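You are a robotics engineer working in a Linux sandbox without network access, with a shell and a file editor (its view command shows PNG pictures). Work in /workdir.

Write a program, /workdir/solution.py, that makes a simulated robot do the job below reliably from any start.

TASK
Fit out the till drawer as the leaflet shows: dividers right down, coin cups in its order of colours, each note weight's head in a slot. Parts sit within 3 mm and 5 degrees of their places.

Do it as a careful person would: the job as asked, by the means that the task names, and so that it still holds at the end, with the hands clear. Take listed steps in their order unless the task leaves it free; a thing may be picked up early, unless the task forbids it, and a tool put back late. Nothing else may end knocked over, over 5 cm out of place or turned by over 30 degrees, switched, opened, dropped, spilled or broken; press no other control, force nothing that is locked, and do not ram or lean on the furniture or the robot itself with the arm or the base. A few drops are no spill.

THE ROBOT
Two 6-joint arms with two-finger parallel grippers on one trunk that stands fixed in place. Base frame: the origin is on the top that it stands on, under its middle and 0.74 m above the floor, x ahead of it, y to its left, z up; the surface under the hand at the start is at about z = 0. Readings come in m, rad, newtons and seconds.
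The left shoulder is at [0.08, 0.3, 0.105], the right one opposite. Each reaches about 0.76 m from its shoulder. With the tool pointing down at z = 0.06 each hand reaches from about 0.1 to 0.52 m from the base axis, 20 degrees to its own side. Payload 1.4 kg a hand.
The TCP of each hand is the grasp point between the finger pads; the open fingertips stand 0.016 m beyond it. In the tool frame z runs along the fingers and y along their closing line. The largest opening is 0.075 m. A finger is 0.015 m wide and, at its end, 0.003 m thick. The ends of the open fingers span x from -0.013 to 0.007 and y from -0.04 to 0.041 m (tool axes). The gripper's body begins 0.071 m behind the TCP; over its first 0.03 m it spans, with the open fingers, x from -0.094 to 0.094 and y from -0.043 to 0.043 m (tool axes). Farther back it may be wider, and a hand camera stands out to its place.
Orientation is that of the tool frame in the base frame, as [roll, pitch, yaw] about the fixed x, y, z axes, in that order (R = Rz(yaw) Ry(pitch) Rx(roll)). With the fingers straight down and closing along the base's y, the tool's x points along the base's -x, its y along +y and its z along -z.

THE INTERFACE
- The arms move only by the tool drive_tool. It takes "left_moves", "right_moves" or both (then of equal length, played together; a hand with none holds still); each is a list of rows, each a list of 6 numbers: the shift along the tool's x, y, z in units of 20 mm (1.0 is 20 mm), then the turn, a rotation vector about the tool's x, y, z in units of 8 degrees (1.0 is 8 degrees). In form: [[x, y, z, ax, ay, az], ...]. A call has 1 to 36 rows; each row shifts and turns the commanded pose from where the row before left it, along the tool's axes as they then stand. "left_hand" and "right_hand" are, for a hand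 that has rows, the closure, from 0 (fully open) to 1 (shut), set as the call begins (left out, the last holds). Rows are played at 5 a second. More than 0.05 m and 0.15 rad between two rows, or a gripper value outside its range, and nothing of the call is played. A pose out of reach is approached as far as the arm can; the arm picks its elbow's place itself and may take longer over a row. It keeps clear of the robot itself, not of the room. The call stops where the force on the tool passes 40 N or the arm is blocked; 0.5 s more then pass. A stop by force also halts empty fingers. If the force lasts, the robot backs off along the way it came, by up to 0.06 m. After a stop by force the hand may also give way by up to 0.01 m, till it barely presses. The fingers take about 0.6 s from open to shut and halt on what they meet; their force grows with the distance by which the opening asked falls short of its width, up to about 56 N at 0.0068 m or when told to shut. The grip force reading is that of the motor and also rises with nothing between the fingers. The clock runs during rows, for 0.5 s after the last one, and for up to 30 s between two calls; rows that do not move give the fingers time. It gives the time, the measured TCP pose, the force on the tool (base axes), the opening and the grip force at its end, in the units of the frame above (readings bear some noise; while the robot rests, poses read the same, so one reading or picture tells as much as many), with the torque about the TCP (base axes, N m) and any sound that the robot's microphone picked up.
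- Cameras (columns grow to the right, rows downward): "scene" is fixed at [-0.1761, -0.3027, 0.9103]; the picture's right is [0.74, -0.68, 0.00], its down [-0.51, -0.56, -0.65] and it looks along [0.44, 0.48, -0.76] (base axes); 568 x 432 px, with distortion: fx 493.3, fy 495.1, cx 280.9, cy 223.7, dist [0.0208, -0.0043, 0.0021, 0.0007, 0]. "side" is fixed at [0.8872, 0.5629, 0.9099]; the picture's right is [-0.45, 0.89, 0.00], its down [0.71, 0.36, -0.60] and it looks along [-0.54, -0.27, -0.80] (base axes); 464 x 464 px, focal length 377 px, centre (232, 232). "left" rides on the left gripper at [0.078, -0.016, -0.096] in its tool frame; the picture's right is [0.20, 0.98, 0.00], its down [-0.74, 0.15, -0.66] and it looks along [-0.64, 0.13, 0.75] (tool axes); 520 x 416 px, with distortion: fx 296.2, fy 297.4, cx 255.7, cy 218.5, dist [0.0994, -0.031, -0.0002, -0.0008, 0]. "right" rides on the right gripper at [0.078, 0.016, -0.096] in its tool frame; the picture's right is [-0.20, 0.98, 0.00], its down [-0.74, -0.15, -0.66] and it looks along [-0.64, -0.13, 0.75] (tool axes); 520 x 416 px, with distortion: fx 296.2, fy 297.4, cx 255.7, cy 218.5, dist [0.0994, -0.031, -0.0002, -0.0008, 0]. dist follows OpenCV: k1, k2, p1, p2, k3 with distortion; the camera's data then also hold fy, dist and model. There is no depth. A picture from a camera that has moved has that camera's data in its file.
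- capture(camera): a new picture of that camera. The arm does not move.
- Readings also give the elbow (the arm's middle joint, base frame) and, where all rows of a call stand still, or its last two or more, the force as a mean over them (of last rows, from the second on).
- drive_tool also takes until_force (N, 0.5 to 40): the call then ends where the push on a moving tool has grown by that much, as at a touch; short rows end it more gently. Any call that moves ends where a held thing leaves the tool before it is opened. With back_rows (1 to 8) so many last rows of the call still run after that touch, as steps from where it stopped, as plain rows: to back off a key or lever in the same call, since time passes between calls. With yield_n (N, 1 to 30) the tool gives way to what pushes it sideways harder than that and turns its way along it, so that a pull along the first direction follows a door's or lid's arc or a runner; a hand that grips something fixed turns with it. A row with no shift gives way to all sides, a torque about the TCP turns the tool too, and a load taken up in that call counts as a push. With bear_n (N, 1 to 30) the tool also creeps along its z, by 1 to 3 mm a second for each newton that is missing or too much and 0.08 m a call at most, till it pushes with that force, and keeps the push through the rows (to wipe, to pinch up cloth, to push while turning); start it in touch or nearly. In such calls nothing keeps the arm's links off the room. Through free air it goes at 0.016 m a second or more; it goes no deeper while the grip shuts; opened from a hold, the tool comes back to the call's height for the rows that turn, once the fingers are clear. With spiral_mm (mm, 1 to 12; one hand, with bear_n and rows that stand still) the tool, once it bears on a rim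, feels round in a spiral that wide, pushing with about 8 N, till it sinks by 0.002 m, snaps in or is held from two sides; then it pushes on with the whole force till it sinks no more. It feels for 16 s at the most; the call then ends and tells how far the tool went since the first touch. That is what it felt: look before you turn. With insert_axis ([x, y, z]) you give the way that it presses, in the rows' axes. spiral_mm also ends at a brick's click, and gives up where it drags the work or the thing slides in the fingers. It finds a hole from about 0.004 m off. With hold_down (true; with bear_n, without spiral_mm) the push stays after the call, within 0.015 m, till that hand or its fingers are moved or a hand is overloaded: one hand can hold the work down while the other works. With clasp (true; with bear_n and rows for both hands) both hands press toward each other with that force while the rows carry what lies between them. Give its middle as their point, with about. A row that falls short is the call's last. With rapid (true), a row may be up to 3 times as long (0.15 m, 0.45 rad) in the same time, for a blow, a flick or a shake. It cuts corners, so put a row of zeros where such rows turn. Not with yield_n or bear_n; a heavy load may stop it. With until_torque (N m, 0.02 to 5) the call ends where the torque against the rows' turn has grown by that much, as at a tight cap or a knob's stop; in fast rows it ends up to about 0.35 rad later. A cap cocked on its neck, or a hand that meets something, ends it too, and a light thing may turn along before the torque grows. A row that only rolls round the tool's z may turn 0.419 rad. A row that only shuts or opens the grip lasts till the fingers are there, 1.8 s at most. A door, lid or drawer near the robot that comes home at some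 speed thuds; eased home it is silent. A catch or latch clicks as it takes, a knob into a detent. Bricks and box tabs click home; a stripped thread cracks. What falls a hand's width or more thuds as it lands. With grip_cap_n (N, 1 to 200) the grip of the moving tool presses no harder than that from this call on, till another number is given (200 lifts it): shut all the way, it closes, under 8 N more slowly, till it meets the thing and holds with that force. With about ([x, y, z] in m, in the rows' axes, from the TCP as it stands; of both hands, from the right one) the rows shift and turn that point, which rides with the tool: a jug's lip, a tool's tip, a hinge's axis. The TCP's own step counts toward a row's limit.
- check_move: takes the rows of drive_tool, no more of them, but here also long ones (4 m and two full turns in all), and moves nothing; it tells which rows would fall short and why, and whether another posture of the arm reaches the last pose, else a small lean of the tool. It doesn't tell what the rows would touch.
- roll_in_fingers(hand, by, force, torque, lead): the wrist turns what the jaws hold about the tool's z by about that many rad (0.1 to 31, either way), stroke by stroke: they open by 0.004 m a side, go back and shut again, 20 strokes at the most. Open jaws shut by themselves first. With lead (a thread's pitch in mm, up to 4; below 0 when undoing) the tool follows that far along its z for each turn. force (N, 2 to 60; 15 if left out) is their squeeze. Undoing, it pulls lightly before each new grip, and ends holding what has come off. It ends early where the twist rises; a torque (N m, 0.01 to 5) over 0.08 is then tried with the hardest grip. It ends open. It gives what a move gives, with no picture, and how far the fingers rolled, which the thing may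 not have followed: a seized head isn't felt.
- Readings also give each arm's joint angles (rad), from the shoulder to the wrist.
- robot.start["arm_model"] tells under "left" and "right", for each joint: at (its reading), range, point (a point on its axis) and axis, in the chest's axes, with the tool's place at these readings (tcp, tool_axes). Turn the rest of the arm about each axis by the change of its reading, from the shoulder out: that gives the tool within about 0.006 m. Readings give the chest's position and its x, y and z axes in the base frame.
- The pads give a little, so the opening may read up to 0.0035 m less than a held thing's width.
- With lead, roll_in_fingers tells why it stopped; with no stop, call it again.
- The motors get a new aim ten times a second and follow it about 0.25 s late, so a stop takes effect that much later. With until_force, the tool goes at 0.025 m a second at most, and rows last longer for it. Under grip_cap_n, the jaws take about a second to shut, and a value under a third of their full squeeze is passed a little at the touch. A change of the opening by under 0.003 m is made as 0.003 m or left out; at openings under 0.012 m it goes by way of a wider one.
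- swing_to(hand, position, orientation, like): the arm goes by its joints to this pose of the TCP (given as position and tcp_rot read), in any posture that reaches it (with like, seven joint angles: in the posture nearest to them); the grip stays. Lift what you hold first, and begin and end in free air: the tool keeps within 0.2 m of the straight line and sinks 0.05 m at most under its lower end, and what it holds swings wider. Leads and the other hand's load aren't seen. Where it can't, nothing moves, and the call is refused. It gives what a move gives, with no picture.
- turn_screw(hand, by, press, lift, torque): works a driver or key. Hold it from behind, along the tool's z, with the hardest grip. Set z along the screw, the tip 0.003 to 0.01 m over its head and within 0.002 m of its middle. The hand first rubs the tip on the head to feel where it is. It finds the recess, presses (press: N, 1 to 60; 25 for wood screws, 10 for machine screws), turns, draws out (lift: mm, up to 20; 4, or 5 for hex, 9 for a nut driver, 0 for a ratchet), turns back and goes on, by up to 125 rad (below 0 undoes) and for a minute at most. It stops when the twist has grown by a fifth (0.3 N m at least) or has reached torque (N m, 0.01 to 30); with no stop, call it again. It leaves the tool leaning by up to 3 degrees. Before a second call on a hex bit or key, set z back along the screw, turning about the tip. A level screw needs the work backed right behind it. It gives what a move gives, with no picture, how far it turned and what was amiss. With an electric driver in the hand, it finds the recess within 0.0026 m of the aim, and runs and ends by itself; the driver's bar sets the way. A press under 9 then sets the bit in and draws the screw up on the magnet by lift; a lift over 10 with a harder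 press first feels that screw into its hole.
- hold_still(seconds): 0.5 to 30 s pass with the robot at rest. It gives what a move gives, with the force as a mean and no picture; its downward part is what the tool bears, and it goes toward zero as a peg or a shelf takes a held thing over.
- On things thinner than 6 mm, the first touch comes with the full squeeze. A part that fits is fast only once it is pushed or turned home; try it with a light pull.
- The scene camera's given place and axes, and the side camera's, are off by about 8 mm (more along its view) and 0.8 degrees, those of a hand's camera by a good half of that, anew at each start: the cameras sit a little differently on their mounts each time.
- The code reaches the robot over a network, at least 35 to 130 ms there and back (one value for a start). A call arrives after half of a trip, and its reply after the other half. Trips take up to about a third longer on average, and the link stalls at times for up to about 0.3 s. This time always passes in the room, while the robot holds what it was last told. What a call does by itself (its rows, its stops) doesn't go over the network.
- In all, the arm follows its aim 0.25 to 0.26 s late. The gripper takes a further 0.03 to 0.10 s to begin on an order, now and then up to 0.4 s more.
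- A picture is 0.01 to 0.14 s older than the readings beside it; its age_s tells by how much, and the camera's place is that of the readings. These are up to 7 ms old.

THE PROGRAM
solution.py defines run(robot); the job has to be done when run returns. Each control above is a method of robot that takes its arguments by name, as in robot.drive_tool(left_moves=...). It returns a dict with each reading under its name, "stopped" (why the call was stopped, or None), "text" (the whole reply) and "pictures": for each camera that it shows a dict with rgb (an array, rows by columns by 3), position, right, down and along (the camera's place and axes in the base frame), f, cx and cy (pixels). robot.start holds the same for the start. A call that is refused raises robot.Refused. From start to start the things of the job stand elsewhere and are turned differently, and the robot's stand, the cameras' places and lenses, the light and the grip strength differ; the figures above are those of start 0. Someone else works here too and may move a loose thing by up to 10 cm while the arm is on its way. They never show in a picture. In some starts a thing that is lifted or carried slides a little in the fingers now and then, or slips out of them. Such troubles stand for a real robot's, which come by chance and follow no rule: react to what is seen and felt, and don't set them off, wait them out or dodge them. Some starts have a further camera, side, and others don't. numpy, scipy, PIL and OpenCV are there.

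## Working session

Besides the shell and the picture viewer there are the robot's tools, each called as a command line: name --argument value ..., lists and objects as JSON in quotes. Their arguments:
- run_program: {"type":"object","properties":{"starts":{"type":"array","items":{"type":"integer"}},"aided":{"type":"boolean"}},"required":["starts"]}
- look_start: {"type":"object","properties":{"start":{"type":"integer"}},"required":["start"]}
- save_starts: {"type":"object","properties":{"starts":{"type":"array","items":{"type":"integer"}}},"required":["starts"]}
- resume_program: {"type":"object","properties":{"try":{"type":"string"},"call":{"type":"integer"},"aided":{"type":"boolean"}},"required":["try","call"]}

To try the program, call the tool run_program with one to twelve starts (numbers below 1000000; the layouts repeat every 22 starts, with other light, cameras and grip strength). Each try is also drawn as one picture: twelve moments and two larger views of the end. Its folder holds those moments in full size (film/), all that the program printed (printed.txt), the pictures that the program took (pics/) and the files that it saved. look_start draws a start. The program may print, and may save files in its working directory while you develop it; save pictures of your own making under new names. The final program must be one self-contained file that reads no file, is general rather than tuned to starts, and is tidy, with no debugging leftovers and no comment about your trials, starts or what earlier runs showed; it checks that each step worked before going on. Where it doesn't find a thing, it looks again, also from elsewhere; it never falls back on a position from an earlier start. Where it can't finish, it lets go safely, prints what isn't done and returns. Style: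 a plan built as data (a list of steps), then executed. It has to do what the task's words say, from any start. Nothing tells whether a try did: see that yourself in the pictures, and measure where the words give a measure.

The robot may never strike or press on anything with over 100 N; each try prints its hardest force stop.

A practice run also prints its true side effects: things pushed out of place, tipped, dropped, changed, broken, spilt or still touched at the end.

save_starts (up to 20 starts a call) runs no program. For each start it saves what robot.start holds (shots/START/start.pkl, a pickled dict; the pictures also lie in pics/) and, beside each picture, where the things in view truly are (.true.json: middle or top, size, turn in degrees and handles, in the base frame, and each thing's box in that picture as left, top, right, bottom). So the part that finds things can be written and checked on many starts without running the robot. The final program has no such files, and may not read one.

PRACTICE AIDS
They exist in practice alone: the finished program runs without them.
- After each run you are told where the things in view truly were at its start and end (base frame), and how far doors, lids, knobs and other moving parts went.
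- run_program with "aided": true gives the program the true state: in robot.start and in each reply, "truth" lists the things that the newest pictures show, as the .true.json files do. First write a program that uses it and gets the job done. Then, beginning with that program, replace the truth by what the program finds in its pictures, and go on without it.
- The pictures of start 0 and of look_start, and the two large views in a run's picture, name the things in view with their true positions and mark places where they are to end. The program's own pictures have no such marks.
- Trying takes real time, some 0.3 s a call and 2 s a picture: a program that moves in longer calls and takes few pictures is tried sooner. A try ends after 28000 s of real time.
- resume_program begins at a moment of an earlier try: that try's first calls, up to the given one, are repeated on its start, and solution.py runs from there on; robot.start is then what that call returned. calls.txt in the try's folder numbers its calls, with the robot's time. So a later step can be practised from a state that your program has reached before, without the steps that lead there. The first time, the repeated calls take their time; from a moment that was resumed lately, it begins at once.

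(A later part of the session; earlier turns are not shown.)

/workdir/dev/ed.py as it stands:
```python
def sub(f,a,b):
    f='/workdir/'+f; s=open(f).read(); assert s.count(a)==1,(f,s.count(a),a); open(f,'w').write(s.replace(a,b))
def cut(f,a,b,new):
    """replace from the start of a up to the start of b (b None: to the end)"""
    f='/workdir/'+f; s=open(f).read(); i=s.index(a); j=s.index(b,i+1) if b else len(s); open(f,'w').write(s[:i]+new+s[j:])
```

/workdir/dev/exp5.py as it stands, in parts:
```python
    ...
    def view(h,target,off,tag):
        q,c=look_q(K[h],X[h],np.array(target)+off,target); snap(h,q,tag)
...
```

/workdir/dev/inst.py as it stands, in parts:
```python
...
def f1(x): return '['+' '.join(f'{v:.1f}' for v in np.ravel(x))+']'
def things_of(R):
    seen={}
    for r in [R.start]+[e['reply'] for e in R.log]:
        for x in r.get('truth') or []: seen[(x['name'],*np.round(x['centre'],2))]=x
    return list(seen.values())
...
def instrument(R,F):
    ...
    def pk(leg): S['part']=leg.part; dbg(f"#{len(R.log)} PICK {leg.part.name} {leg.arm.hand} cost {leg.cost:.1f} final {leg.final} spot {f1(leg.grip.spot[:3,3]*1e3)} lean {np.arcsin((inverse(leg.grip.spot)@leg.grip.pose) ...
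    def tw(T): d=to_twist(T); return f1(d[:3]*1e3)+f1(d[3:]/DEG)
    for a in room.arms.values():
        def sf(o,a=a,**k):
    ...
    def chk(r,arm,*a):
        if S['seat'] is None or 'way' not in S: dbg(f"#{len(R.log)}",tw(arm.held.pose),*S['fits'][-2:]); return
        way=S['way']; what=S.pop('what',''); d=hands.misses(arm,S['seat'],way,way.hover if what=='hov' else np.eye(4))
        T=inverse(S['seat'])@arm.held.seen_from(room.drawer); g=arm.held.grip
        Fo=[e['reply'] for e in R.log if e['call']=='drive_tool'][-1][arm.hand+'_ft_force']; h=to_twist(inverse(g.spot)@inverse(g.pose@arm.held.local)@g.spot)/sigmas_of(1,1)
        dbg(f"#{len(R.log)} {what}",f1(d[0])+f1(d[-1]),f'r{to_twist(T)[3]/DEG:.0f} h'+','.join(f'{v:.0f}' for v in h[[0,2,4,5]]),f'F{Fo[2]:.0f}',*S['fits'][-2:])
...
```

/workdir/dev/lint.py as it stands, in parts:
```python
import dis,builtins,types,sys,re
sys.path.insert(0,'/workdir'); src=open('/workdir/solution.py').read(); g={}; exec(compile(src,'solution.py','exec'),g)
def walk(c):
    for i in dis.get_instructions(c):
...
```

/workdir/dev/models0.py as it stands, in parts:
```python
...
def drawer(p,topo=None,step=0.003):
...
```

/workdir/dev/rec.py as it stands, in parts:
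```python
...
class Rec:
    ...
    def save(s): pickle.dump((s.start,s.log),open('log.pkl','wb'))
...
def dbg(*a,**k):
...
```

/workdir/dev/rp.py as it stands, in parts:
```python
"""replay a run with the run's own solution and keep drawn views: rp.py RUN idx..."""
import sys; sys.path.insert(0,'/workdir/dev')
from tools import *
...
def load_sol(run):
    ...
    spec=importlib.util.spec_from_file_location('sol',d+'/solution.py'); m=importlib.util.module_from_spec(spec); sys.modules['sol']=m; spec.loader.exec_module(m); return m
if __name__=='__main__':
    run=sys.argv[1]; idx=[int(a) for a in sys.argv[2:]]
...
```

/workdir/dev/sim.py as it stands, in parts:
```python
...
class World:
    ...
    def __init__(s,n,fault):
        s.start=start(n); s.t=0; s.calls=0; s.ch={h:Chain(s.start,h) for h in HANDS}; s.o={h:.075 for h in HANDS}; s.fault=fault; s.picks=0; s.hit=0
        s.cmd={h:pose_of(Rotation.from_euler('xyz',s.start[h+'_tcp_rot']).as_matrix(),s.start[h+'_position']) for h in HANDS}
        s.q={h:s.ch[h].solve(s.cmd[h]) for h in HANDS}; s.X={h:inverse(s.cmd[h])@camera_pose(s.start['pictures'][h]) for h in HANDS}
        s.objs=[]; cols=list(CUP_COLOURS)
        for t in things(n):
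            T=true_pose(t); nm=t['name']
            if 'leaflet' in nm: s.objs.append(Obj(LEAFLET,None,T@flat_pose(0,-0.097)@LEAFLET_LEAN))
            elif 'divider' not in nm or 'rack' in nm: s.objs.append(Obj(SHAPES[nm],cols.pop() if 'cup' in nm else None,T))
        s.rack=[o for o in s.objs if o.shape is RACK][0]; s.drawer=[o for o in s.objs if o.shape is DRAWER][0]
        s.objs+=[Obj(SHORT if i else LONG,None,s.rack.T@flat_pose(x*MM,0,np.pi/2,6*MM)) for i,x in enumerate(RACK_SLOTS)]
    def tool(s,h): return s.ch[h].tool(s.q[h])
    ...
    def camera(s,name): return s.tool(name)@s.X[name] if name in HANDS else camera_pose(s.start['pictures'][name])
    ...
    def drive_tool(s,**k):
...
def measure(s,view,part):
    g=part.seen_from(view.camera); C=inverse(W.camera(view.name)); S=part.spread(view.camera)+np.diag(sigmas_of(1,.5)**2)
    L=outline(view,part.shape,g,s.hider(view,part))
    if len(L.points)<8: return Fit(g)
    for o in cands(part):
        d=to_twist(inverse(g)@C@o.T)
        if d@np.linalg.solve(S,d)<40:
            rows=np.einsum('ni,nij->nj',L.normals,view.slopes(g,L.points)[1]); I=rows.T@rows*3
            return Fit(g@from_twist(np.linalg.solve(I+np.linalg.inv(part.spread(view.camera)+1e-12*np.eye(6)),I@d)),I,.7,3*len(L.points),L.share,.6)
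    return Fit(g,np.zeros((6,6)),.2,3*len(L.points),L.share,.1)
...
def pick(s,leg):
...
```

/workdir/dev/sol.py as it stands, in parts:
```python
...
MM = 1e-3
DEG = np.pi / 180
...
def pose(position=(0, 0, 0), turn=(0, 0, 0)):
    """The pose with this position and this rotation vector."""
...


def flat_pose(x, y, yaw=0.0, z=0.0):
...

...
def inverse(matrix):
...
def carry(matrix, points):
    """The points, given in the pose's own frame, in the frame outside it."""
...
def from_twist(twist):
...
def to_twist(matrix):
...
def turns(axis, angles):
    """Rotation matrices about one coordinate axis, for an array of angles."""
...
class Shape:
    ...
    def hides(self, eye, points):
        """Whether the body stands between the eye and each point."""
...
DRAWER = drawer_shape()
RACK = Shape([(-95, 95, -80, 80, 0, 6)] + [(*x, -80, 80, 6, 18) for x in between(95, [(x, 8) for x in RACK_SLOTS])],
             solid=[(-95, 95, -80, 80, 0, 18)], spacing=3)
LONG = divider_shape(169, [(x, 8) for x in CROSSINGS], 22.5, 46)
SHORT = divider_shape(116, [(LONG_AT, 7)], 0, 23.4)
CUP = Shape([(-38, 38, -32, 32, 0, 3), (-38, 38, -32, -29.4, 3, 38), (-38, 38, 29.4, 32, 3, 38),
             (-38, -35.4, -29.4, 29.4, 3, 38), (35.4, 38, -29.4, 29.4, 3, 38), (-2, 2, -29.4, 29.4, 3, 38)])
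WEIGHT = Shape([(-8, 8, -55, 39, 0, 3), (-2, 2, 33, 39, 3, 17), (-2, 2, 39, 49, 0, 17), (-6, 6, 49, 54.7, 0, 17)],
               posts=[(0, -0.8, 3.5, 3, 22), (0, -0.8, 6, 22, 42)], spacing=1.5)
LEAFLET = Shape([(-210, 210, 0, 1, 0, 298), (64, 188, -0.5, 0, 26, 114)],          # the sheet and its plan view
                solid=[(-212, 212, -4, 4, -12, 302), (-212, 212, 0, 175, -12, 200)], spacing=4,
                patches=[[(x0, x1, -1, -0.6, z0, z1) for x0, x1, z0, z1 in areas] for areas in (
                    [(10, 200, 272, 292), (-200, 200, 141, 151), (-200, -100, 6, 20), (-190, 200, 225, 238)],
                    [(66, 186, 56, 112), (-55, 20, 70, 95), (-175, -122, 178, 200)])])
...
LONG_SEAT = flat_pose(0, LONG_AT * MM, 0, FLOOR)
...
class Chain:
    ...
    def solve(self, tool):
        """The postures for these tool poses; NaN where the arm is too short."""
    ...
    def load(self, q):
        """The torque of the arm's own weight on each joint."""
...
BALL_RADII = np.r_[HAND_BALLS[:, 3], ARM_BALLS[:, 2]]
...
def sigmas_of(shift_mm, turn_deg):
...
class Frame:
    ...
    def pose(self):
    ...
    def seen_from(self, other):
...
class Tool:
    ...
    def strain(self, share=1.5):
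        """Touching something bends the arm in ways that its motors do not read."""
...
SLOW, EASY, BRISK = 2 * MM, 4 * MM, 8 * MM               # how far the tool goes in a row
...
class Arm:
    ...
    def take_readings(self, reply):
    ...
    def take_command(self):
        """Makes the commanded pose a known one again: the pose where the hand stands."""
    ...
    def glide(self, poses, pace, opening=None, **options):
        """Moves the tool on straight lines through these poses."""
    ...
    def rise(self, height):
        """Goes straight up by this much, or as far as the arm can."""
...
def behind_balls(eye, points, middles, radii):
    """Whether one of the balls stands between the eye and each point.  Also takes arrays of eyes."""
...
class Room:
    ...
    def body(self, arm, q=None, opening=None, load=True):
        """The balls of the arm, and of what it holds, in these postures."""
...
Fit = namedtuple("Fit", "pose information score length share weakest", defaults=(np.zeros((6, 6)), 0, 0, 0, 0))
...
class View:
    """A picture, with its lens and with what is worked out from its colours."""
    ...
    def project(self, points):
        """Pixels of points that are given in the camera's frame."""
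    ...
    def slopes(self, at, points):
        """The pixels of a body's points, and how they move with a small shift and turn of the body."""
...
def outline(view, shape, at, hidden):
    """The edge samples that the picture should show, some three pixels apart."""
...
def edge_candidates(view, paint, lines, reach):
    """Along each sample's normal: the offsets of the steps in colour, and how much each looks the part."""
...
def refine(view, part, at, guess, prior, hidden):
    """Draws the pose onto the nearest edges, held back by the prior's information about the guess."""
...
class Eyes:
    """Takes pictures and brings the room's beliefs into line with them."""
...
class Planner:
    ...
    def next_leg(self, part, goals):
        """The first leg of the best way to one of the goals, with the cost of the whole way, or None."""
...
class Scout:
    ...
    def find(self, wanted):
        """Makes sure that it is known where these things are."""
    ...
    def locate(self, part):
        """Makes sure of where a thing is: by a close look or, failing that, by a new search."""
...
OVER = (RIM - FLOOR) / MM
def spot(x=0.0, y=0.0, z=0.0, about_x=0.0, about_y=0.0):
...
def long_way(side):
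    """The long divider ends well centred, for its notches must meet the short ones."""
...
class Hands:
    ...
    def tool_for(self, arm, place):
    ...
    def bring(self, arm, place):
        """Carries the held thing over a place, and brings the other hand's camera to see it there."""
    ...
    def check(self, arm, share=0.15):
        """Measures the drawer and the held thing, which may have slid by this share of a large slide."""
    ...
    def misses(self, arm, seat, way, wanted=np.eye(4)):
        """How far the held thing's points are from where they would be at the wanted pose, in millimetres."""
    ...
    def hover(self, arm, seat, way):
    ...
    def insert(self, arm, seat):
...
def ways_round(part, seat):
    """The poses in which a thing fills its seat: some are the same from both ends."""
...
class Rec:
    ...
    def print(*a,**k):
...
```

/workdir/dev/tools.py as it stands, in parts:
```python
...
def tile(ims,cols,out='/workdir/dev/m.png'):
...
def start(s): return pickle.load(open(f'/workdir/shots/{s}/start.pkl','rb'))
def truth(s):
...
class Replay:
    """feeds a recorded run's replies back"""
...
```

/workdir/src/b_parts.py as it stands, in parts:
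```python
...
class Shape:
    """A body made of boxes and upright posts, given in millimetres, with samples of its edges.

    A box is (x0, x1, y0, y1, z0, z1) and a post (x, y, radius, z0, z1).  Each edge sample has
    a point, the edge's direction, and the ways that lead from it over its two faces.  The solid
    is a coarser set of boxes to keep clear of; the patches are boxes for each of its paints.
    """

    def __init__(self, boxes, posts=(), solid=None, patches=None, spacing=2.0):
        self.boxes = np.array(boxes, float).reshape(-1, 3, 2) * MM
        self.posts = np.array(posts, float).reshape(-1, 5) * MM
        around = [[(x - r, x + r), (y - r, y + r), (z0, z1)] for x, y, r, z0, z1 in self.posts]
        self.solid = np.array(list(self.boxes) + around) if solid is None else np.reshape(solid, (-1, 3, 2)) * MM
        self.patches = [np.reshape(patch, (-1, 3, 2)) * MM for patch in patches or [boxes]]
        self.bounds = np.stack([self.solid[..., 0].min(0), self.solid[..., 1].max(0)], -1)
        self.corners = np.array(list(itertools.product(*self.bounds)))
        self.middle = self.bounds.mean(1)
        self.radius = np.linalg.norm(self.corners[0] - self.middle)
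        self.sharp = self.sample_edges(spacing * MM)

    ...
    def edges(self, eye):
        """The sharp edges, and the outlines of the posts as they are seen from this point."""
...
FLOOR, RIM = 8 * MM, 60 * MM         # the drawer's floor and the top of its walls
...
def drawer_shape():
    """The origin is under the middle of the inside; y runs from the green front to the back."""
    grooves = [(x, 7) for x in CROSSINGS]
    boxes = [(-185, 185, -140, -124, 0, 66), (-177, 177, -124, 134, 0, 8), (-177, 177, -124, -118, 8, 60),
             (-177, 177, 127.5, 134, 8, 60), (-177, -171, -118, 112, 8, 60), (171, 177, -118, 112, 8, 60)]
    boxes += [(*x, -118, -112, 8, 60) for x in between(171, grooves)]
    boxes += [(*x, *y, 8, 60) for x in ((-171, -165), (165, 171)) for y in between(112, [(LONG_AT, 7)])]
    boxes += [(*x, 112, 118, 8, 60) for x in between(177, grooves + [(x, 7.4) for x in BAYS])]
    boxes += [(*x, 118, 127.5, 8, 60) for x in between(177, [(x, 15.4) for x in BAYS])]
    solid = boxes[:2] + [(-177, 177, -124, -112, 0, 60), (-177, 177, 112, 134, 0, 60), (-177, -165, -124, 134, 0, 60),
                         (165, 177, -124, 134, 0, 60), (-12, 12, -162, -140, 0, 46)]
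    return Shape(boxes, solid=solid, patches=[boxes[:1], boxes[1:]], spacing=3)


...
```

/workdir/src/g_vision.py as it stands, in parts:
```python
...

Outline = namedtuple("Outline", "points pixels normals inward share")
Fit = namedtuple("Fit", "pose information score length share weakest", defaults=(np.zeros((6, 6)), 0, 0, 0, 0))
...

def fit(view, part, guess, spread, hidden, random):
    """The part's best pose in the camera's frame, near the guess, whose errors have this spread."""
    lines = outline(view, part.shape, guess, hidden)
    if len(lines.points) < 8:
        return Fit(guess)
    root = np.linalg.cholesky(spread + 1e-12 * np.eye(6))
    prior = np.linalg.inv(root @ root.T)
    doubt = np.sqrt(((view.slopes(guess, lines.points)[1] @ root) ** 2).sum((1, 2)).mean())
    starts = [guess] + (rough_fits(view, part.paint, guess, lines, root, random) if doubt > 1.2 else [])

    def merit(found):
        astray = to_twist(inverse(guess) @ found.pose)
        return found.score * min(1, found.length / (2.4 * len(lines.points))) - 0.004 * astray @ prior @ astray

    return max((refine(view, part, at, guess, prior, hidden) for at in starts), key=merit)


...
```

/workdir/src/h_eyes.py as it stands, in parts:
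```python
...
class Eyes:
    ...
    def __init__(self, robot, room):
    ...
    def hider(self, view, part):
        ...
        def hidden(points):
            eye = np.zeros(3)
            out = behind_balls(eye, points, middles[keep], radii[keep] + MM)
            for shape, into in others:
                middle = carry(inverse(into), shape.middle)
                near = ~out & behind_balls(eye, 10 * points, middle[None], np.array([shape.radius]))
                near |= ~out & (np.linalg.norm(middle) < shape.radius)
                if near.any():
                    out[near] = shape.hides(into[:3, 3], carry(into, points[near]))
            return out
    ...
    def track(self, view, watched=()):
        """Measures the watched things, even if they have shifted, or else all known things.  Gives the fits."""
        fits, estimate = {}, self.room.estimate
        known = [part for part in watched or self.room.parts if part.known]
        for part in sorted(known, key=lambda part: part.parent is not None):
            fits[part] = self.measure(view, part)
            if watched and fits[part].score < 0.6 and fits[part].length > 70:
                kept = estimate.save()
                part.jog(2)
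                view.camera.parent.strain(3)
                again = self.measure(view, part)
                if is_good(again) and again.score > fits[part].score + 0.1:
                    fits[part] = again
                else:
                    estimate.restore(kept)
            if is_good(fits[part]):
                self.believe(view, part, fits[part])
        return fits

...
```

```bash
cd /workdir && cat > dev/bias.py <<'E'
"""record watcher views of a run: bias.py RUN -> /tmp/bias_RUN.pkl"""
import sys; sys.path.insert(0,'/workdir/dev')
from rp import *
run=sys.argv[1]
sol=load_sol(run); R=Replay(run); os.chdir('/tmp'); out=[]
tr=sol.Eyes.track
def track(self,view,*a):
    r=tr(self,view,*a)
    room=self.room; held=[x for x in room.arms.values() if x.held is not None]
    if held and view.camera is not held[0].camera and room.drawer in r:
        e=R.log[R.i-1]; p=held[0].held
        back=sol.inverse(view.camera.pose)
        bodies=[room.body(arm,load=False) for arm in room.arms.values()]
        out.append(dict(i=R.i,pic=e['reply']['pictures'][e['args']['camera']],truth=e['reply'].get('truth'),name=p.name,
             tints=(view.tints-sol.View(e['reply']['pictures'][e['args']['camera']],None).tints)[0,0],
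             poses={k:q.seen_from(view.camera) for k,q in enumerate(room.parts) if q.known},k=room.parts.index(p),
             balls=sol.carry(back,np.vstack([b[0] for b in bodies]))))
    return r
sol.Eyes.track=track
try: sol.run(R)
except End: pass
pickle.dump(out,open(f'/tmp/bias_{run}.pkl','wb')); print(len(out))
E
export OMP_NUM_THREADS=1 OPENBLAS_NUM_THREADS=1; (python dev/bias.py 021 | tail -1) & (python dev/bias.py 019 | tail -1); wait; ls runs
```

```text
35
60
002_start1
004_start0
005_start0
006_start0
007_start1
008_start1
009_start11
010_start44
010_start46
011_start47
011_start48
011_start53
011_start54
011_start58
011_start60
011_start62
011_start64
011_start65
011_start66
012_start0
013_start10
013_start2
013_start20
013_start3
014_start10
014_start2
014_start3
015_start2
016_start0
017_start0
018_start0
019_start0
020_start0
021_start0
```

```bash
cd /workdir && cat dev/ed.py && cat > dev/bias2.py <<'E'
import sys; sys.path.insert(0,'/workdir/dev')
from tools import *
import sol
from sol import *
recs=pickle.load(open('/tmp/bias_021.pkl','rb'))[::2]+pickle.load(open('/tmp/bias_019.pkl','rb'))[::2]
shapes=[DRAWER,RACK,LEAFLET,LONG,SHORT,SHORT,SHORT]+[CUP]*4+[WEIGHT]*4
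class P: pass
def hider(r,k):
    keep=np.linalg.norm(r['balls'],axis=1)>0.055; radii=np.tile(BALL_RADII,2)
    def hidden(pts):
        out=behind_balls(np.zeros(3),pts,r['balls'][keep],radii[keep]+MM)
        for j,T in r['poses'].items():
            if j!=k and j<7 and len(pts):
                into=inverse(T); loc=carry(into,pts)
                if j==0: loc[:,2]=np.maximum(loc[:,2],0.009)
                out|=shapes[j].hides(into[:3,3],loc)
        return out
    return hidden
def evaluate(gamma):
    rows={}
    for r in recs:
        T={t['name']:t for t in r['truth']}
        tt=[t for t in r['truth'] if t['name']==r['name']]
        if 'till drawer' not in T or not tt: continue
        v=View(r['pic'],None); v.tints+=r['tints']; v.paint('walnut'); v.paint('green wood')
        v.image=cv2.GaussianBlur((r['pic']['rgb'].astype(np.float32)/255)**gamma,(0,0),0.6)
        fits=[]
        for k,paint in ((0,'green wood'),(r['k'],'walnut')):
            p=P(); p.shape=shapes[k]; p.paint=paint; g=r['poses'][k]
            fits.append(refine(v,p,g,g,np.diag(1/sigmas_of(5,2)**2),hider(r,k)))
        rel=inverse(fits[0].pose)@fits[1].pose; c=carry(rel,shapes[r['k']].corners)
        d=T['till drawer']; a=d['yaw']*DEG; D=flat_pose(*d['centre'][:2],a)@flat_pose(0,0.013)
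        mid=carry(rel,shapes[r['k']].middle); t=min(tt,key=lambda t:np.linalg.norm(carry(inverse(D),t['centre'])-mid))
        e=np.r_[(mid-carry(inverse(D),t['centre']))[:2],c[:,2].min()-t['foot_top_z'][0],c[:,2].max()-t['foot_top_z'][1]]*1e3
        if np.abs(e).max()<15: rows.setdefault((id(r['truth'])*0,r['name'],tuple(np.round(inverse(r['poses'][0])[:3,3],1))),[]).append(np.r_[e,fits[0].score,fits[1].score])
    print('gamma',gamma)
    for k,e in rows.items():
        if len(e)>1: print('  ',k[1][:5],np.array(k[2]),len(e),np.mean(e,0).round(2),np.std(e,0).round(1)[:4])
for g in map(float,sys.argv[1:]): evaluate(g)
E
export OMP_NUM_THREADS=1 OPENBLAS_NUM_THREADS=1; python dev/bias2.py 0.6 1 1.5
```

```text
def sub(f,a,b):
    f='/workdir/'+f; s=open(f).read(); assert s.count(a)==1,(f,s.count(a),a); open(f,'w').write(s.replace(a,b))
def cut(f,a,b,new):
    """replace from the start of a up to the start of b (b None: to the end)"""
    f='/workdir/'+f; s=open(f).read(); i=s.index(a); j=s.index(b,i+1) if b else len(s); open(f,'w').write(s[:i]+new+s[j:])
gamma 0.6
   long  [ 0.2 -0.2  0.3] 17 [-1.29  1.84 -1.   -2.52  0.69  0.78] [0.3 0.4 1.  0.8]
   long  [ 0.3 -0.2  0.3] 11 [-2.59  2.37 -3.05 -2.13  0.74  0.73] [0.5 0.4 1.6 1.1]
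   short [ 0.2 -0.   0.2] 19 [-1.9   1.45 -1.88 -0.89  0.7   0.61] [1.8 3.3 2.4 0.9]
gamma 1.0
   long  [ 0.2 -0.2  0.3] 17 [-1.07  1.63 -0.92 -2.25  0.73  0.79] [0.3 0.4 0.9 0.8]
   long  [ 0.3 -0.2  0.3] 11 [-2.32  2.19 -2.73 -2.07  0.77  0.75] [0.6 0.3 1.5 1. ]
   short [ 0.2 -0.   0.2] 19 [-1.87  1.41 -2.08 -1.07  0.73  0.63] [1.9 3.3 2.7 1.1]
gamma 1.5
   long  [ 0.2 -0.2  0.3] 17 [-0.81  1.41 -0.81 -1.91  0.74  0.79] [0.3 0.4 0.8 0.7]
   long  [ 0.3 -0.2  0.3] 11 [-1.98  1.98 -2.35 -1.97  0.77  0.75] [0.7 0.3 1.4 0.9]
   short [ 0.2 -0.   0.2] 19 [-1.79  1.34 -1.98 -1.15  0.74  0.63] [1.9 3.2 2.6 1.2]
```

```bash
cd /workdir && cat > dev/bias3.py <<'E'
import sys; sys.argv=sys.argv[:1]; sys.path.insert(0,'/workdir/dev')
import bias2; from bias2 import *
INS={}
def make(inset,group,resid=None):
    def refine(view, part, at, guess, prior, hidden):
        for turn, reach in enumerate((4, 3, 2, 2)):
            if turn % 2 == 0: lines = outline(view, part.shape, at, hidden)
            lines = lines._replace(pixels=view.project(carry(at, lines.points)))
            offsets, worth = edge_candidates(view, part.paint, lines, reach)
            chosen = np.arange(len(offsets)), (worth * np.exp(-2 * (offsets / reach) ** 2)).argmax(1)
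            offsets, worth = offsets[chosen], worth[chosen]
            rows = np.einsum("ni,nij->nj", lines.normals, view.slopes(at, lines.points)[1])
            rows=np.c_[rows,lines.inward]; P=np.eye(7)/inset**2; P[:6,:6]=prior
            astray, step = np.r_[to_twist(inverse(guess) @ at),0], np.zeros(7)
            ang=np.round(np.arctan2(lines.normals[:,1],lines.normals[:,0])%np.pi/0.5)
            for width in (0.6 * reach, 0.4 * reach, 0.3 * reach):
                weights = worth / (1 + ((offsets - rows @ step) / width) ** 2) ** 2 / 0.5 ** 2
                if group:
                    ways=np.c_[lines.points,ang]; 
                    same=(np.abs(lines.points[:,None]-lines.points)<1e-6).sum(2)>=2
                    weights=weights/(1+group**2*(same@weights))
                information = rows.T @ (rows * weights[:, None])
                step = np.linalg.solve(information + P, rows.T @ (weights * offsets) - P @ astray)
            at = at @ from_twist(step[:6])
        INS.setdefault(part.paint,[]).append(step[6])
        if resid is not None: resid.append((part.shape,lines,offsets-rows@step,worth,np.linalg.norm(rows[:,:3],axis=1),rows[:,:3]))
        matched = worth * np.exp(-0.5 * ((offsets - rows @ step) / 0.8) ** 2)
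        return Fit(at, information, matched.mean(), 3 * len(worth), lines.share, 0)
    return refine
if __name__=='__main__':
  for inset,group in ((0.5,0),(1e-3,0.15),(0.5,0.15)):
    INS.clear(); bias2.refine=make(inset,group); print(inset,group); evaluate(1); print({k:np.mean(v).round(2) for k,v in INS.items()})
E
export OMP_NUM_THREADS=1 OPENBLAS_NUM_THREADS=1; python dev/bias3.py; python - <<'E'
import sys; sys.path.insert(0,'/workdir/dev')
from tools import *
for t in truth(0): print(t)
E
```

```text
0.5 0
gamma 1
   long  [ 0.2 -0.2  0.3] 17 [-0.51  1.02 -0.52 -1.27  0.73  0.8 ] [0.3 0.3 0.6 0.8]
   long  [ 0.3 -0.2  0.3] 11 [-1.6   1.61 -1.7  -1.51  0.78  0.76] [0.5 0.5 1.  1.1]
   short [ 0.2 -0.   0.2] 19 [-1.68  1.43 -1.56 -1.03  0.73  0.63] [2.3 3.2 2.5 1.4]
{'green wood': np.float64(-0.01), 'walnut': np.float64(0.18)}
0.001 0.15
gamma 1
   long  [ 0.2 -0.2  0.3] 17 [-0.94  1.5  -0.92 -2.08  0.73  0.79] [0.3 0.3 0.8 0.8]
   long  [ 0.3 -0.2  0.3] 11 [-1.9   1.94 -2.18 -1.89  0.77  0.75] [0.4 0.4 1.  0.9]
   short [ 0.2 -0.   0.2] 19 [-1.76  1.42 -1.8  -1.1   0.73  0.63] [2.  3.2 2.8 1.3]
{'green wood': np.float64(0.0), 'walnut': np.float64(0.0)}
0.5 0.15
gamma 1
   long  [ 0.2 -0.2  0.3] 17 [-0.64  1.17 -0.66 -1.56  0.73  0.8 ] [0.3 0.3 0.6 0.7]
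   long  [ 0.3 -0.2  0.3] 11 [-1.53  1.65 -1.65 -1.58  0.78  0.75] [0.5 0.6 0.9 1. ]
   short [ 0.2 -0.   0.2] 19 [-1.63  1.44 -1.55 -1.01  0.73  0.63] [2.2 3.3 2.6 1.2]
{'green wood': np.float64(0.0), 'walnut': np.float64(0.14)}
{'name': 'till drawer', 'centre': [0.343, 0.311, 0.033], 'size': [0.37, 0.294, 0.066], 'yaw': -95.0, 'tilt': 0, 'foot_top_z': [0.0, 0.066], 'box': [-25, -8, 535, 289]}
{'name': 'long divider', 'centre': [0.321, 0.736, 0.029], 'size': [0.338, 0.006, 0.046], 'yaw': 9.0, 'tilt': 0, 'foot_top_z': [0.006, 0.052]}
{'name': 'short divider', 'centre': [0.329, 0.687, 0.029], 'size': [0.232, 0.006, 0.046], 'yaw': 9.0, 'tilt': 0, 'foot_top_z': [0.006, 0.052]}
{'name': 'short divider', 'centre': [0.336, 0.637, 0.029], 'size': [0.232, 0.006, 0.046], 'yaw': 9.0, 'tilt': 0, 'foot_top_z': [0.006, 0.052]}
{'name': 'short divider', 'centre': [0.344, 0.588, 0.029], 'size': [0.232, 0.006, 0.046], 'yaw': 9.0, 'tilt': 0, 'foot_top_z': [0.006, 0.052]}
{'name': 'coin cup', 'centre': [0.337, -0.126, 0.019], 'size': [0.076, 0.064, 0.038], 'yaw': 120.0, 'tilt': 0, 'foot_top_z': [0.0, 0.038]}
{'name': 'coin cup', 'centre': [0.177, -0.001, 0.019], 'size': [0.076, 0.064, 0.038], 'yaw': -17.0, 'tilt': 0, 'foot_top_z': [0.0, 0.038]}
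{'name': 'coin cup', 'centre': [0.186, -0.118, 0.019], 'size': [0.076, 0.064, 0.038], 'yaw': -144.0, 'tilt': 0, 'foot_top_z': [0.0, 0.038]}
{'name': 'coin cup', 'centre': [0.311, 0.048, 0.019], 'size': [0.076, 0.064, 0.038], 'yaw': 8.0, 'tilt': 0, 'foot_top_z': [0.0, 0.038]}
{'name': 'note weight', 'centre': [0.556, 0.067, 0.021], 'size': [0.016, 0.11, 0.042], 'yaw': -103.0, 'tilt': 0, 'foot_top_z': [0.0, 0.042], 'box': [-21, 209, -7, 283]}
{'name': 'note weight', 'centre': [0.462, 0.019, 0.021], 'size': [0.016, 0.11, 0.042], 'yaw': -89.0, 'tilt': 0, 'foot_top_z': [0.0, 0.042]}
{'name': 'note weight', 'centre': [0.551, -0.062, 0.021], 'size': [0.016, 0.11, 0.042], 'yaw': 110.0, 'tilt': 0, 'foot_top_z': [0.0, 0.042]}
{'name': 'note weight', 'centre': [0.498, -0.171, 0.021], 'size': [0.016, 0.11, 0.042], 'yaw': -53.0, 'tilt': 0, 'foot_top_z': [0.0, 0.042]}
{'name': 'till drawer leaflet', 'centre': [0.685, 0.342, 0.133], 'size': [0.42, 0.193, 0.265], 'yaw': -90.0, 'tilt': 0, 'foot_top_z': [0.0, 0.265], 'box': [3, 270, 459, 444]}
{'name': 'divider rack', 'centre': [0.332, 0.662, 0.009], 'size': [0.19, 0.16, 0.018], 'yaw': -81.0, 'tilt': 0, 'foot_top_z': [0.0, 0.018]}
```

```bash
cd /workdir && cat > dev/bias4.py <<'E'
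import sys; sys.path.insert(0,'/workdir/dev')
from bias3 import *
res=[]; bias2.refine=make(0.5,0,res); evaluate(1)
for S,nm in ((DRAWER,'drawer'),(LONG,'long'),(SHORT,'short')):
    G={}
    for shape,L,r,w,n,rows in res:
        if shape is not S: continue
        for p,ri,wi,ni,row in zip(L.points,r,w,n,rows):
            j=np.abs(S.sharp.points-p).sum(1).argmin(); ax=int(np.abs(S.sharp.ways[j]).argmax()); key=[round(x*1e3,1) for x in p]; key[ax]='*'
            if abs(ri)<1.6 and wi>0.3: G.setdefault(tuple(key),[]).append(np.r_[ri/ni*1e3,row/ni,ri])
    print(nm)
    for k,v in sorted(G.items(),key=lambda kv:-len(kv[1])):
        v=np.array(v); d=(v[:,:1]*v[:,1:4]).mean(0)
        if len(v)>50 and np.linalg.norm(d)>0.17: print('  ',*[x if x=='*' else float(x) for x in k],len(v),d.round(2))
E
export OMP_NUM_THREADS=1 OPENBLAS_NUM_THREADS=1; python dev/bias4.py
```

```text
gamma 1
   long  [ 0.2 -0.2  0.3] 17 [-0.51  1.02 -0.52 -1.27  0.73  0.8 ] [0.3 0.3 0.6 0.8]
   long  [ 0.3 -0.2  0.3] 11 [-1.6   1.61 -1.7  -1.51  0.78  0.76] [0.5 0.5 1.  1.1]
   short [ 0.2 -0.   0.2] 19 [-1.68  1.43 -1.56 -1.03  0.73  0.63] [2.3 3.2 2.5 1.4]
drawer
   * -124.0 66.0 1214 [-0.   -0.17 -0.  ]
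   -122.3 112.0 * 308 [0.08 0.2  0.  ]
   * 127.5 60.0 286 [ 0.   -0.18 -0.23]
   122.3 112.0 * 234 [ 0.47  0.18 -0.  ]
   -165.0 -39.5 * 222 [-0.12 -0.33 -0.  ]
   -3.5 112.0 * 215 [ 0.23  0.19 -0.  ]
   -3.5 -112.0 * 201 [ 0.09 -0.16 -0.  ]
   38.3 112.0 * 196 [ 0.3   0.18 -0.  ]
   122.3 118.0 * 195 [-1.37 -0.52  0.  ]
   -45.7 112.0 * 189 [0.24 0.23 0.  ]
   80.5 112.0 * 184 [ 0.34  0.17 -0.  ]
   * -118.0 60.0 130 [-0.   -0.17  0.04]
   -133.7 * 60.0 67 [ 0.27  0.   -0.5 ]
   165.0 -39.5 * 65 [ 0.32  0.14 -0.  ]
   -49.7 * 60.0 60 [ 0.29 -0.   -0.38]
long
   -169.0 3.0 * 370 [0.23 0.1  0.  ]
   -88.0 3.0 * 214 [ 0.13  0.16 -0.  ]
   -80.0 3.0 * 191 [-0.12 -0.14  0.  ]
   -80.0 -3.0 * 130 [ 0.15  0.18 -0.  ]
   -4.0 3.0 * 111 [ 0.24  0.42 -0.  ]
   80.0 3.0 * 101 [0.21 0.4  0.  ]
   -88.0 * 46.0 71 [-0.14 -0.   -0.12]
short
   -46.5 -3.0 * 123 [ 0.41  0.07 -0.  ]
   -46.5 3.0 * 87 [-0.29 -0.05  0.  ]
   -39.5 -3.0 * 63 [-0.19 -0.03 -0.  ]
```

```bash
cd /workdir && cat > /tmp/e.py <<'E'
import sys; sys.path.insert(0,'/workdir/dev')
from ed import *
cut('src/g_vision.py','def refine(','def fit(','''def refine(view, part, at, guess, prior, hidden):
    """Draws the pose onto the nearest edges, held back by the prior's information about the guess.

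    Blur makes a thing look a little thinner or fatter than it is, which is fitted as a seventh value.
    """
    for turn, reach in enumerate((4, 3, 2, 2)):
        if turn % 2 == 0:
            lines = outline(view, part.shape, at, hidden)
        if len(lines.points) < 8:
            return Fit(at)
        lines = lines._replace(pixels=view.project(carry(at, lines.points)))
        offsets, worth = edge_candidates(view, part.paint, lines, reach)
        chosen = np.arange(len(offsets)), (worth * np.exp(-2 * (offsets / reach) ** 2)).argmax(1)
        offsets, worth = offsets[chosen], worth[chosen]
        rows = np.c_[np.einsum("ni,nij->nj", lines.normals, view.slopes(at, lines.points)[1]), lines.inward]
        held_back, step = np.pad(prior, (0, 1)), np.zeros(7)
        pull_back = held_back @ np.r_[to_twist(inverse(guess) @ at), 0]
        for width in (0.6 * reach, 0.4 * reach, 0.3 * reach):
            weights = worth / (1 + ((offsets - rows @ step) / width) ** 2) ** 2 / EDGE_NOISE ** 2
            information = rows.T @ (rows * weights[:, None]) + np.diag([0] * 6 + [1 / 0.2 ** 2])
            step = np.linalg.solve(information + held_back, rows.T @ (weights * offsets) - pull_back)
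        at = at @ from_twist(step[:6])
    information = information[:6, :6] - np.outer(information[6, :6], information[6, :6]) / information[6, 6]
    matched = worth * np.exp(-0.5 * ((offsets - rows @ step) / 0.8) ** 2)
    facing = (lines.normals @ turns(2, np.arange(12) * np.pi / 12)[:, :2, 0].T) ** 6
    weakest = (matched @ facing / (facing.sum(0) + 2)).min()
    return Fit(at, information, matched.mean(), 3 * len(worth), lines.share, weakest)


''')
sub('src/g_vision.py','''Outline = namedtuple(''','''EDGE_NOISE = 0.8                     # in pixels; generous, since neighbouring samples err alike
Outline = namedtuple(''')
sub('src/h_eyes.py','''                    out[near] = shape.hides(into[:3, 3], carry(into, points[near]))''','''                    out[near] = shape.hides(into[:3, 3], np.maximum(carry(into, points[near]), (-1, -1, shape.floor)))''')
sub('src/b_parts.py','''    def __init__(self, boxes, posts=(), solid=None, patches=None, spacing=2.0):
''','''    def __init__(self, boxes, posts=(), solid=None, patches=None, spacing=2.0, floor=-1.0):
        self.floor = floor
''')
sub('src/b_parts.py','''the patches are boxes for each of its paints.
''','''the patches are boxes for each of its paints.  Other
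    things may stand on its floor, which then does not hide their lower edges.
''')
sub('src/b_parts.py','patches=[boxes[:1], boxes[1:]], spacing=3)','patches=[boxes[:1], boxes[1:]], spacing=3, floor=FLOOR)')
sub('src/h_eyes.py','''                view.camera.parent.strain(3)
''','''                if not any(map(is_good, list(fits.values())[:-1])):
                    view.camera.parent.strain(3)
''')
E
python /tmp/e.py; cat dev/exp9.py dev/explib.py | head -70; cat build.sh
```

```text
def run(robot):
    R=Rec(robot); room=Room(R); eyes=Eyes(R,room); scout=Scout(room,eyes); hands=Hands(room,eyes,scout); P=Planner(room); t=time.time()
    S=instrument(R,room,eyes,scout,hands)
    try:
        scout.find(room.parts); order=scout.read_leaflet(); dbg(order,len(R.log),time.time()-t)
        scout.inspect(room.drawer); scout.inspect(room.rack)
        for stage in ([(room.dividers[0],[LONG_SEAT])],[(d,SHORT_SEATS) for d in room.dividers[1:]],[(room.cups[c],[s]) for c,s in zip(order,CUP_SEATS)],[(w,WEIGHT_SEATS) for w in room.weights]):
            taken=[]
            while stage:
                legs=[P.next_leg(p,[room.drawer.pose@s@f for s in seats if not any(np.allclose(s[:3,3],u) for u in taken) for f in ([np.eye(4),HALF_TURN] if p.shape in (LONG,CUP) else [np.eye(4)])]) for p,seats in stage]
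                leg=min([l for l in legs if l],key=lambda l:l.cost); seat=inverse(room.drawer.pose)@leg.place
                if leg.part.shape is WEIGHT and not getattr(leg.part,'ok',0): leg.part.ok=1; dbg('inspect',scout.inspect(leg.part)); continue
                hands.pick(leg)
                if leg.final:
                    hands.insert(leg.arm,seat); hands.let_go(leg.arm,room.drawer,FLOOR); hands.look([room.other(leg.arm),leg.arm],[room.drawer,leg.part])
                    d=to_twist(inverse(seat)@leg.part.local); dbg('   SEATED',f1(d[:3]*1e3),f1(d[3:]/DEG),S['fits'][-2:],f'{time.time()-t:.0f}s')
                    taken.append(seat[:3,3]); stage=[j for j in stage if j[0] is not leg.part]
                else:
                    hands.set_down(leg.arm,leg.place); hands.let_go(leg.arm,None,0); hands.look([room.other(leg.arm),leg.arm],[room.drawer,leg.part])
                scout.park(room.other(leg.arm))
    except Trouble as e: dbg('TROUBLE',e)
    finally: R.start['all']=things_of(R); R.save()
from scipy.optimize import least_squares
def cam_pose(p):
    return pose(Rot.from_matrix(np.array([p['right'],p['down'],p['along']]).T).as_matrix(),p['position'])
def look_q(K,X,campos,target,pix=(0,-0.38),q0=None):
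    want=np.array([pix[0],pix[1],1.]); want/=np.linalg.norm(want)
    def res(q):
        T=K.fk(q); C=T@X; d=C[:3,:3].T@(np.array(target)-C[:3,3]); d/=np.linalg.norm(d)
        return np.r_[(C[:3,3]-campos)*10,(d-want)*6,0.03*q[5],50*max(0,0.10-T[2,3]),50*max(0,0.11-C[2,3])]
    best=None
    d=np.array(target)-K.pt[0]
    for roll in(0,1.5,-1.5):
        q=K.q0.copy(); q[0]=np.arctan2(d[1],d[0])*K.ax[0][2]; q[5]=roll
        s=least_squares(res,q,bounds=(K.lim[:,0]+0.08,K.lim[:,1]-0.08))
        if best is None or s.cost<best.cost: best=s
    return best.x,best.cost
def q7(q): return np.insert(q,2,0).tolist()
def swingq(robot,K,h,q):
    T=K.fk(q)
    try: return robot.swing_to(hand=h,position=T[:3,3].tolist(),orientation=Rot.from_matrix(T[:3,:3]).as_euler('xyz').tolist(),like=q7(q))
    except robot.Refused as e: print('refused',e,q)
def thing(st,name,i=0):
    t=[t for t in st['truth'] if t['name']==name][i]
    return pose(Rz(np.radians(t['yaw'])),[t['centre'][0],t['centre'][1],0])
def row(A,B):
    D=inv(A)@B
    return np.r_[D[:3,3]/0.02,np.degrees(logr(D[:3,:3]))/8].tolist()
def slim(r): return {k:v for k,v in r.items() if k not in('truth','pictures')}
#!/bin/bash
cd /workdir; cat src/*.py "$@" > solution.py; cp solution.py dev/sol.py
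python dev/lint.py
```

```bash
cd /workdir && cat > dev/exp10.py <<'E'

def true_z(R,room,part):
    for e in R.log[::-1][:3]:
        T=e['reply'].get('truth') or []
        ts=[t for t in T if t['name']==part.name or 'cup' in part.name and t['name']=='coin cup']
        if ts:
            t=min(ts,key=lambda t:np.linalg.norm(t['centre']-part.middle))
            if np.linalg.norm(t['centre']-part.middle)<0.04: return f"{t['foot_top_z'][0]*1e3-8:.0f}/{(t['foot_top_z'][1]-part.shape.bounds[2,1])*1e3-8:.0f}"
    return '?'
def special(arm,n=2,**k):
    down=arm.tool.pose[:3,:3].T@[0,0,-1]
    if arm.command is None: arm.take_command()
    r=arm.robot.drive_tool(**{arm.hand+'_moves':k.pop('rows',[[0]*6]*n)},insert_axis=down.tolist(),**k); arm.take_readings(r); arm.command=None
    return r
def run(robot):
    R=Rec(robot); F=_Fitter(R); room,hands,scout=F.room,F.hands,F.scout
    try:
        scout.find([room.drawer,room.rack,room.leaflet]); scout.locate(room.drawer); scout.locate(room.rack)
        part=room.dividers[0]
        leg=F.planner.next_leg(part,[room.drawer.pose@p for p in ways_round(part,LONG_SEAT)]); arm=leg.arm
        seat=inverse(room.drawer.pose)@leg.place
        hands.pick(leg); hands.bring(arm,leg.place); hands.check(arm,1)
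        dbg(arm.hand,leg.grip.spot[0,3],tw(leg.place))
        P=long_way(1)
        def state(tag):
            hands.check(arm); m=hands.misses(arm,seat,P); Fz=[e['reply'] for e in R.log if e['call']=='drive_tool'][-1][arm.hand+'_ft_force'][2]
            dbg(f' {tag} x{m[0,0]:.0f} y{m[0,1]:.1f},{m[1,1]:.1f} z{m[0,2]:.0f},{m[1,2]:.0f} T{true_z(R,room,part)} F{Fz:.0f}',end=';'); return m
        def go(origin,path,pace): arm.glide(hands.tool_for(arm,origin@np.array(path)),pace)
        for rep in range(3):
            for kind,side in (('A',1),('A',-1),('S',1),('P',1)):
                lean=-10*side if kind=='A' else 0
                way=P._replace(hover=spot(0,-2.5*side if kind=='A' else 0,OVER+5,lean),leeway=(0.9,1.5 if kind=='A' else 0.8,2.5))
                n=len(R.log); hands.hover(arm,seat,way); dbg(f'#{len(R.log)} {kind}{side} h{(len(R.log)-n)//3}',f1(hands.misses(arm,seat,way,way.hover)[:,1]),end='')
                origin=arm.held.pose@inverse(way.hover)
                if kind=='A':
                    go(origin,[spot(0,-2.5*side,OVER-5,lean)],SLOW); state('a')
                    go(origin,[spot(0,8*side,OVER-8,lean)],SLOW); state('b')
                    go(origin,[spot(0,4*side,OVER-11),spot(0,0,OVER-20)],SLOW); m=state('c')
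                elif kind=='S':
                    r=special(arm,bear_n=8,spiral_mm=4); m=state('s'); dbg(r['text'][:200].replace('\n',' ') if rep==0 else '',end='')
                else:
                    go(origin,[spot(z=OVER-7)],SLOW); state('a')
                    go(origin,[spot(0,y,OVER-9) for y in (5,-5,9,-9,0)]+[spot(z=OVER-20)],SLOW); m=state('b')
                dbg('')
                arm.rise((OVER+12-m[:,2].min())*MM); hands.check(arm)
    except Trouble as e: dbg('TROUBLE',e)
    finally: R.start['all']=things_of(R); R.save()
E
python - <<'E'
import sys; sys.path.insert(0,'/workdir/dev')
from ed import *
sub('dev/inst.py',"    def tw(T): d=to_twist(T); return f1(d[:3]*1e3)+f1(d[3:]/DEG)\n","")
sub('dev/inst.py',"def things_of(R):","def tw(T): d=to_twist(T); return f1(d[:3]*1e3)+f1(d[3:]/DEG)\ndef things_of(R):")
E
./build.sh dev/rec.py dev/inst.py dev/exp10.py
```

```text
(no output)
```

run_program --starts '[0,10]' --aided true

```text
start 0: the program ran to its end; ended at 584 s after 310 calls; force stops 0; side effects: till box is still touched; till long is still touched; picture: runs/022_start0/film.png
truly, at the start (base frame, m): till drawer middle [0.343, 0.311, 0.033], turned -95.0 degrees; long divider middle [0.321, 0.736, 0.029], turned 9.0 degrees; short divider middle [0.329, 0.687, 0.029], turned 9.0 degrees; short divider middle [0.336, 0.637, 0.029], turned 9.0 degrees; short divider middle [0.344, 0.588, 0.029], turned 9.0 degrees; coin cup middle [0.337, -0.126, 0.019], turned 120.0 degrees; coin cup middle [0.177, -0.001, 0.019], turned -17.0 degrees; coin cup middle [0.186, -0.118, 0.019], turned -144.0 degrees; coin cup middle [0.311, 0.048, 0.019], turned 8.0 degrees; note weight middle [0.556, 0.067, 0.021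], turned -103.0 degrees; note weight middle [0.462, 0.019, 0.021], turned -89.0 degrees; note weight middle [0.551, -0.062, 0.021], turned 110.0 degrees; note weight middle [0.498, -0.171, 0.021], turned -53.0 degrees; till drawer leaflet middle [0.685, 0.342, 0.133], turned -90.0 degrees; divider rack middle [0.332, 0.662, 0.009], turned -81.0 degrees
truly, at the end (base frame, m): till drawer middle [0.34, 0.306, 0.033], turned -94.0 degrees; long divider middle [0.303, 0.305, 0.078], turned 79.0 degrees; short divider middle [0.329, 0.687, 0.029], turned 8.0 degrees; short divider middle [0.336, 0.638, 0.029], turned 9.0 degrees; short divider middle [0.343, 0.588, 0.029], turned 9.0 degrees; coin cup middle [0.337, -0.126, 0.019], turned 120.0 degrees; coin cup middle [0.177, -0.001, 0.019], turned -17.0 degrees; coin cup middle [0.186, -0.118, 0.019], turned -144.0 degrees; coin cup middle [0.311, 0.048, 0.019], turned 8.0 degrees; note weight middle [0.556, 0.067, 0.021], turned -103.0 degrees; note weight middle [0.462, 0.019, 0.021], turned -89.0 degrees; note weight middle [0.551, -0.062, 0.021], turned 110.0 degrees; note weight middle [0.498, -0.171, 0.021], turned -53.0 degrees; till drawer leaflet middle [0.685, 0.342, 0.133], turned -90.0 degrees; divider rack middle [0.332, 0.663, 0.009], turned -81.0 degrees

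start 10: the program ran to its end; ended at 555 s after 265 calls; force stops 0; side effects: till long is still touched; picture: runs/022_start10/film.png
truly, at the start (base frame, m): till drawer middle [0.332, 0.326, 0.033], turned -7.0 degrees; long divider middle [0.27, 0.685, 0.029], turned 1.0 degrees; short divider middle [0.271, 0.635, 0.029], turned 1.0 degrees; short divider middle [0.271, 0.585, 0.029], turned 1.0 degrees; short divider middle [0.272, 0.535, 0.029], turned 1.0 degrees; coin cup middle [0.463, -0.12, 0.019], turned -133.0 degrees; coin cup middle [0.18, 0.003, 0.019], turned -83.0 degrees; coin cup middle [0.351, -0.135, 0.019], turned 161.0 degrees; coin cup middle [0.295, 0.033, 0.019], turned -16.0 degrees; note weight middle [0.493, 0.062, 0.021], turned -59.0 degrees; note weight middle [0.437, 0.13, 0.021], turned -91.0 degrees; note weight middle [0.454, -0.034, 0.021], turned -83.0 degrees; note weight middle [0.598, -0.128, 0.021], turned 74.0 degrees; till drawer leaflet middle [0.669, 0.253, 0.133], turned -94.0 degrees; divider rack middle [0.271, 0.61, 0.009], turned -89.0 degrees
truly, at the end (base frame, m): till drawer middle [0.332, 0.327, 0.033], turned -7.0 degrees; long divider middle [0.329, 0.298, 0.109], turned -7.0 degrees; short divider middle [0.271, 0.635, 0.029], turned 1.0 degrees; short divider middle [0.271, 0.585, 0.029], turned 1.0 degrees; short divider middle [0.272, 0.535, 0.029], turned 1.0 degrees; coin cup middle [0.463, -0.12, 0.019], turned -133.0 degrees; coin cup middle [0.18, 0.003, 0.019], turned -83.0 degrees; coin cup middle [0.351, -0.135, 0.019], turned 161.0 degrees; coin cup middle [0.295, 0.033, 0.019], turned -16.0 degrees; note weight middle [0.493, 0.062, 0.021], turned -59.0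 degrees; note weight middle [0.437, 0.13, 0.021], turned -91.0 degrees; note weight middle [0.454, -0.034, 0.021], turned -83.0 degrees; note weight middle [0.598, -0.128, 0.021], turned 74.0 degrees; till drawer leaflet middle [0.669, 0.253, 0.133], turned -94.0 degrees; divider rack middle [0.271, 0.61, 0.009], turned -89.0 degrees
```

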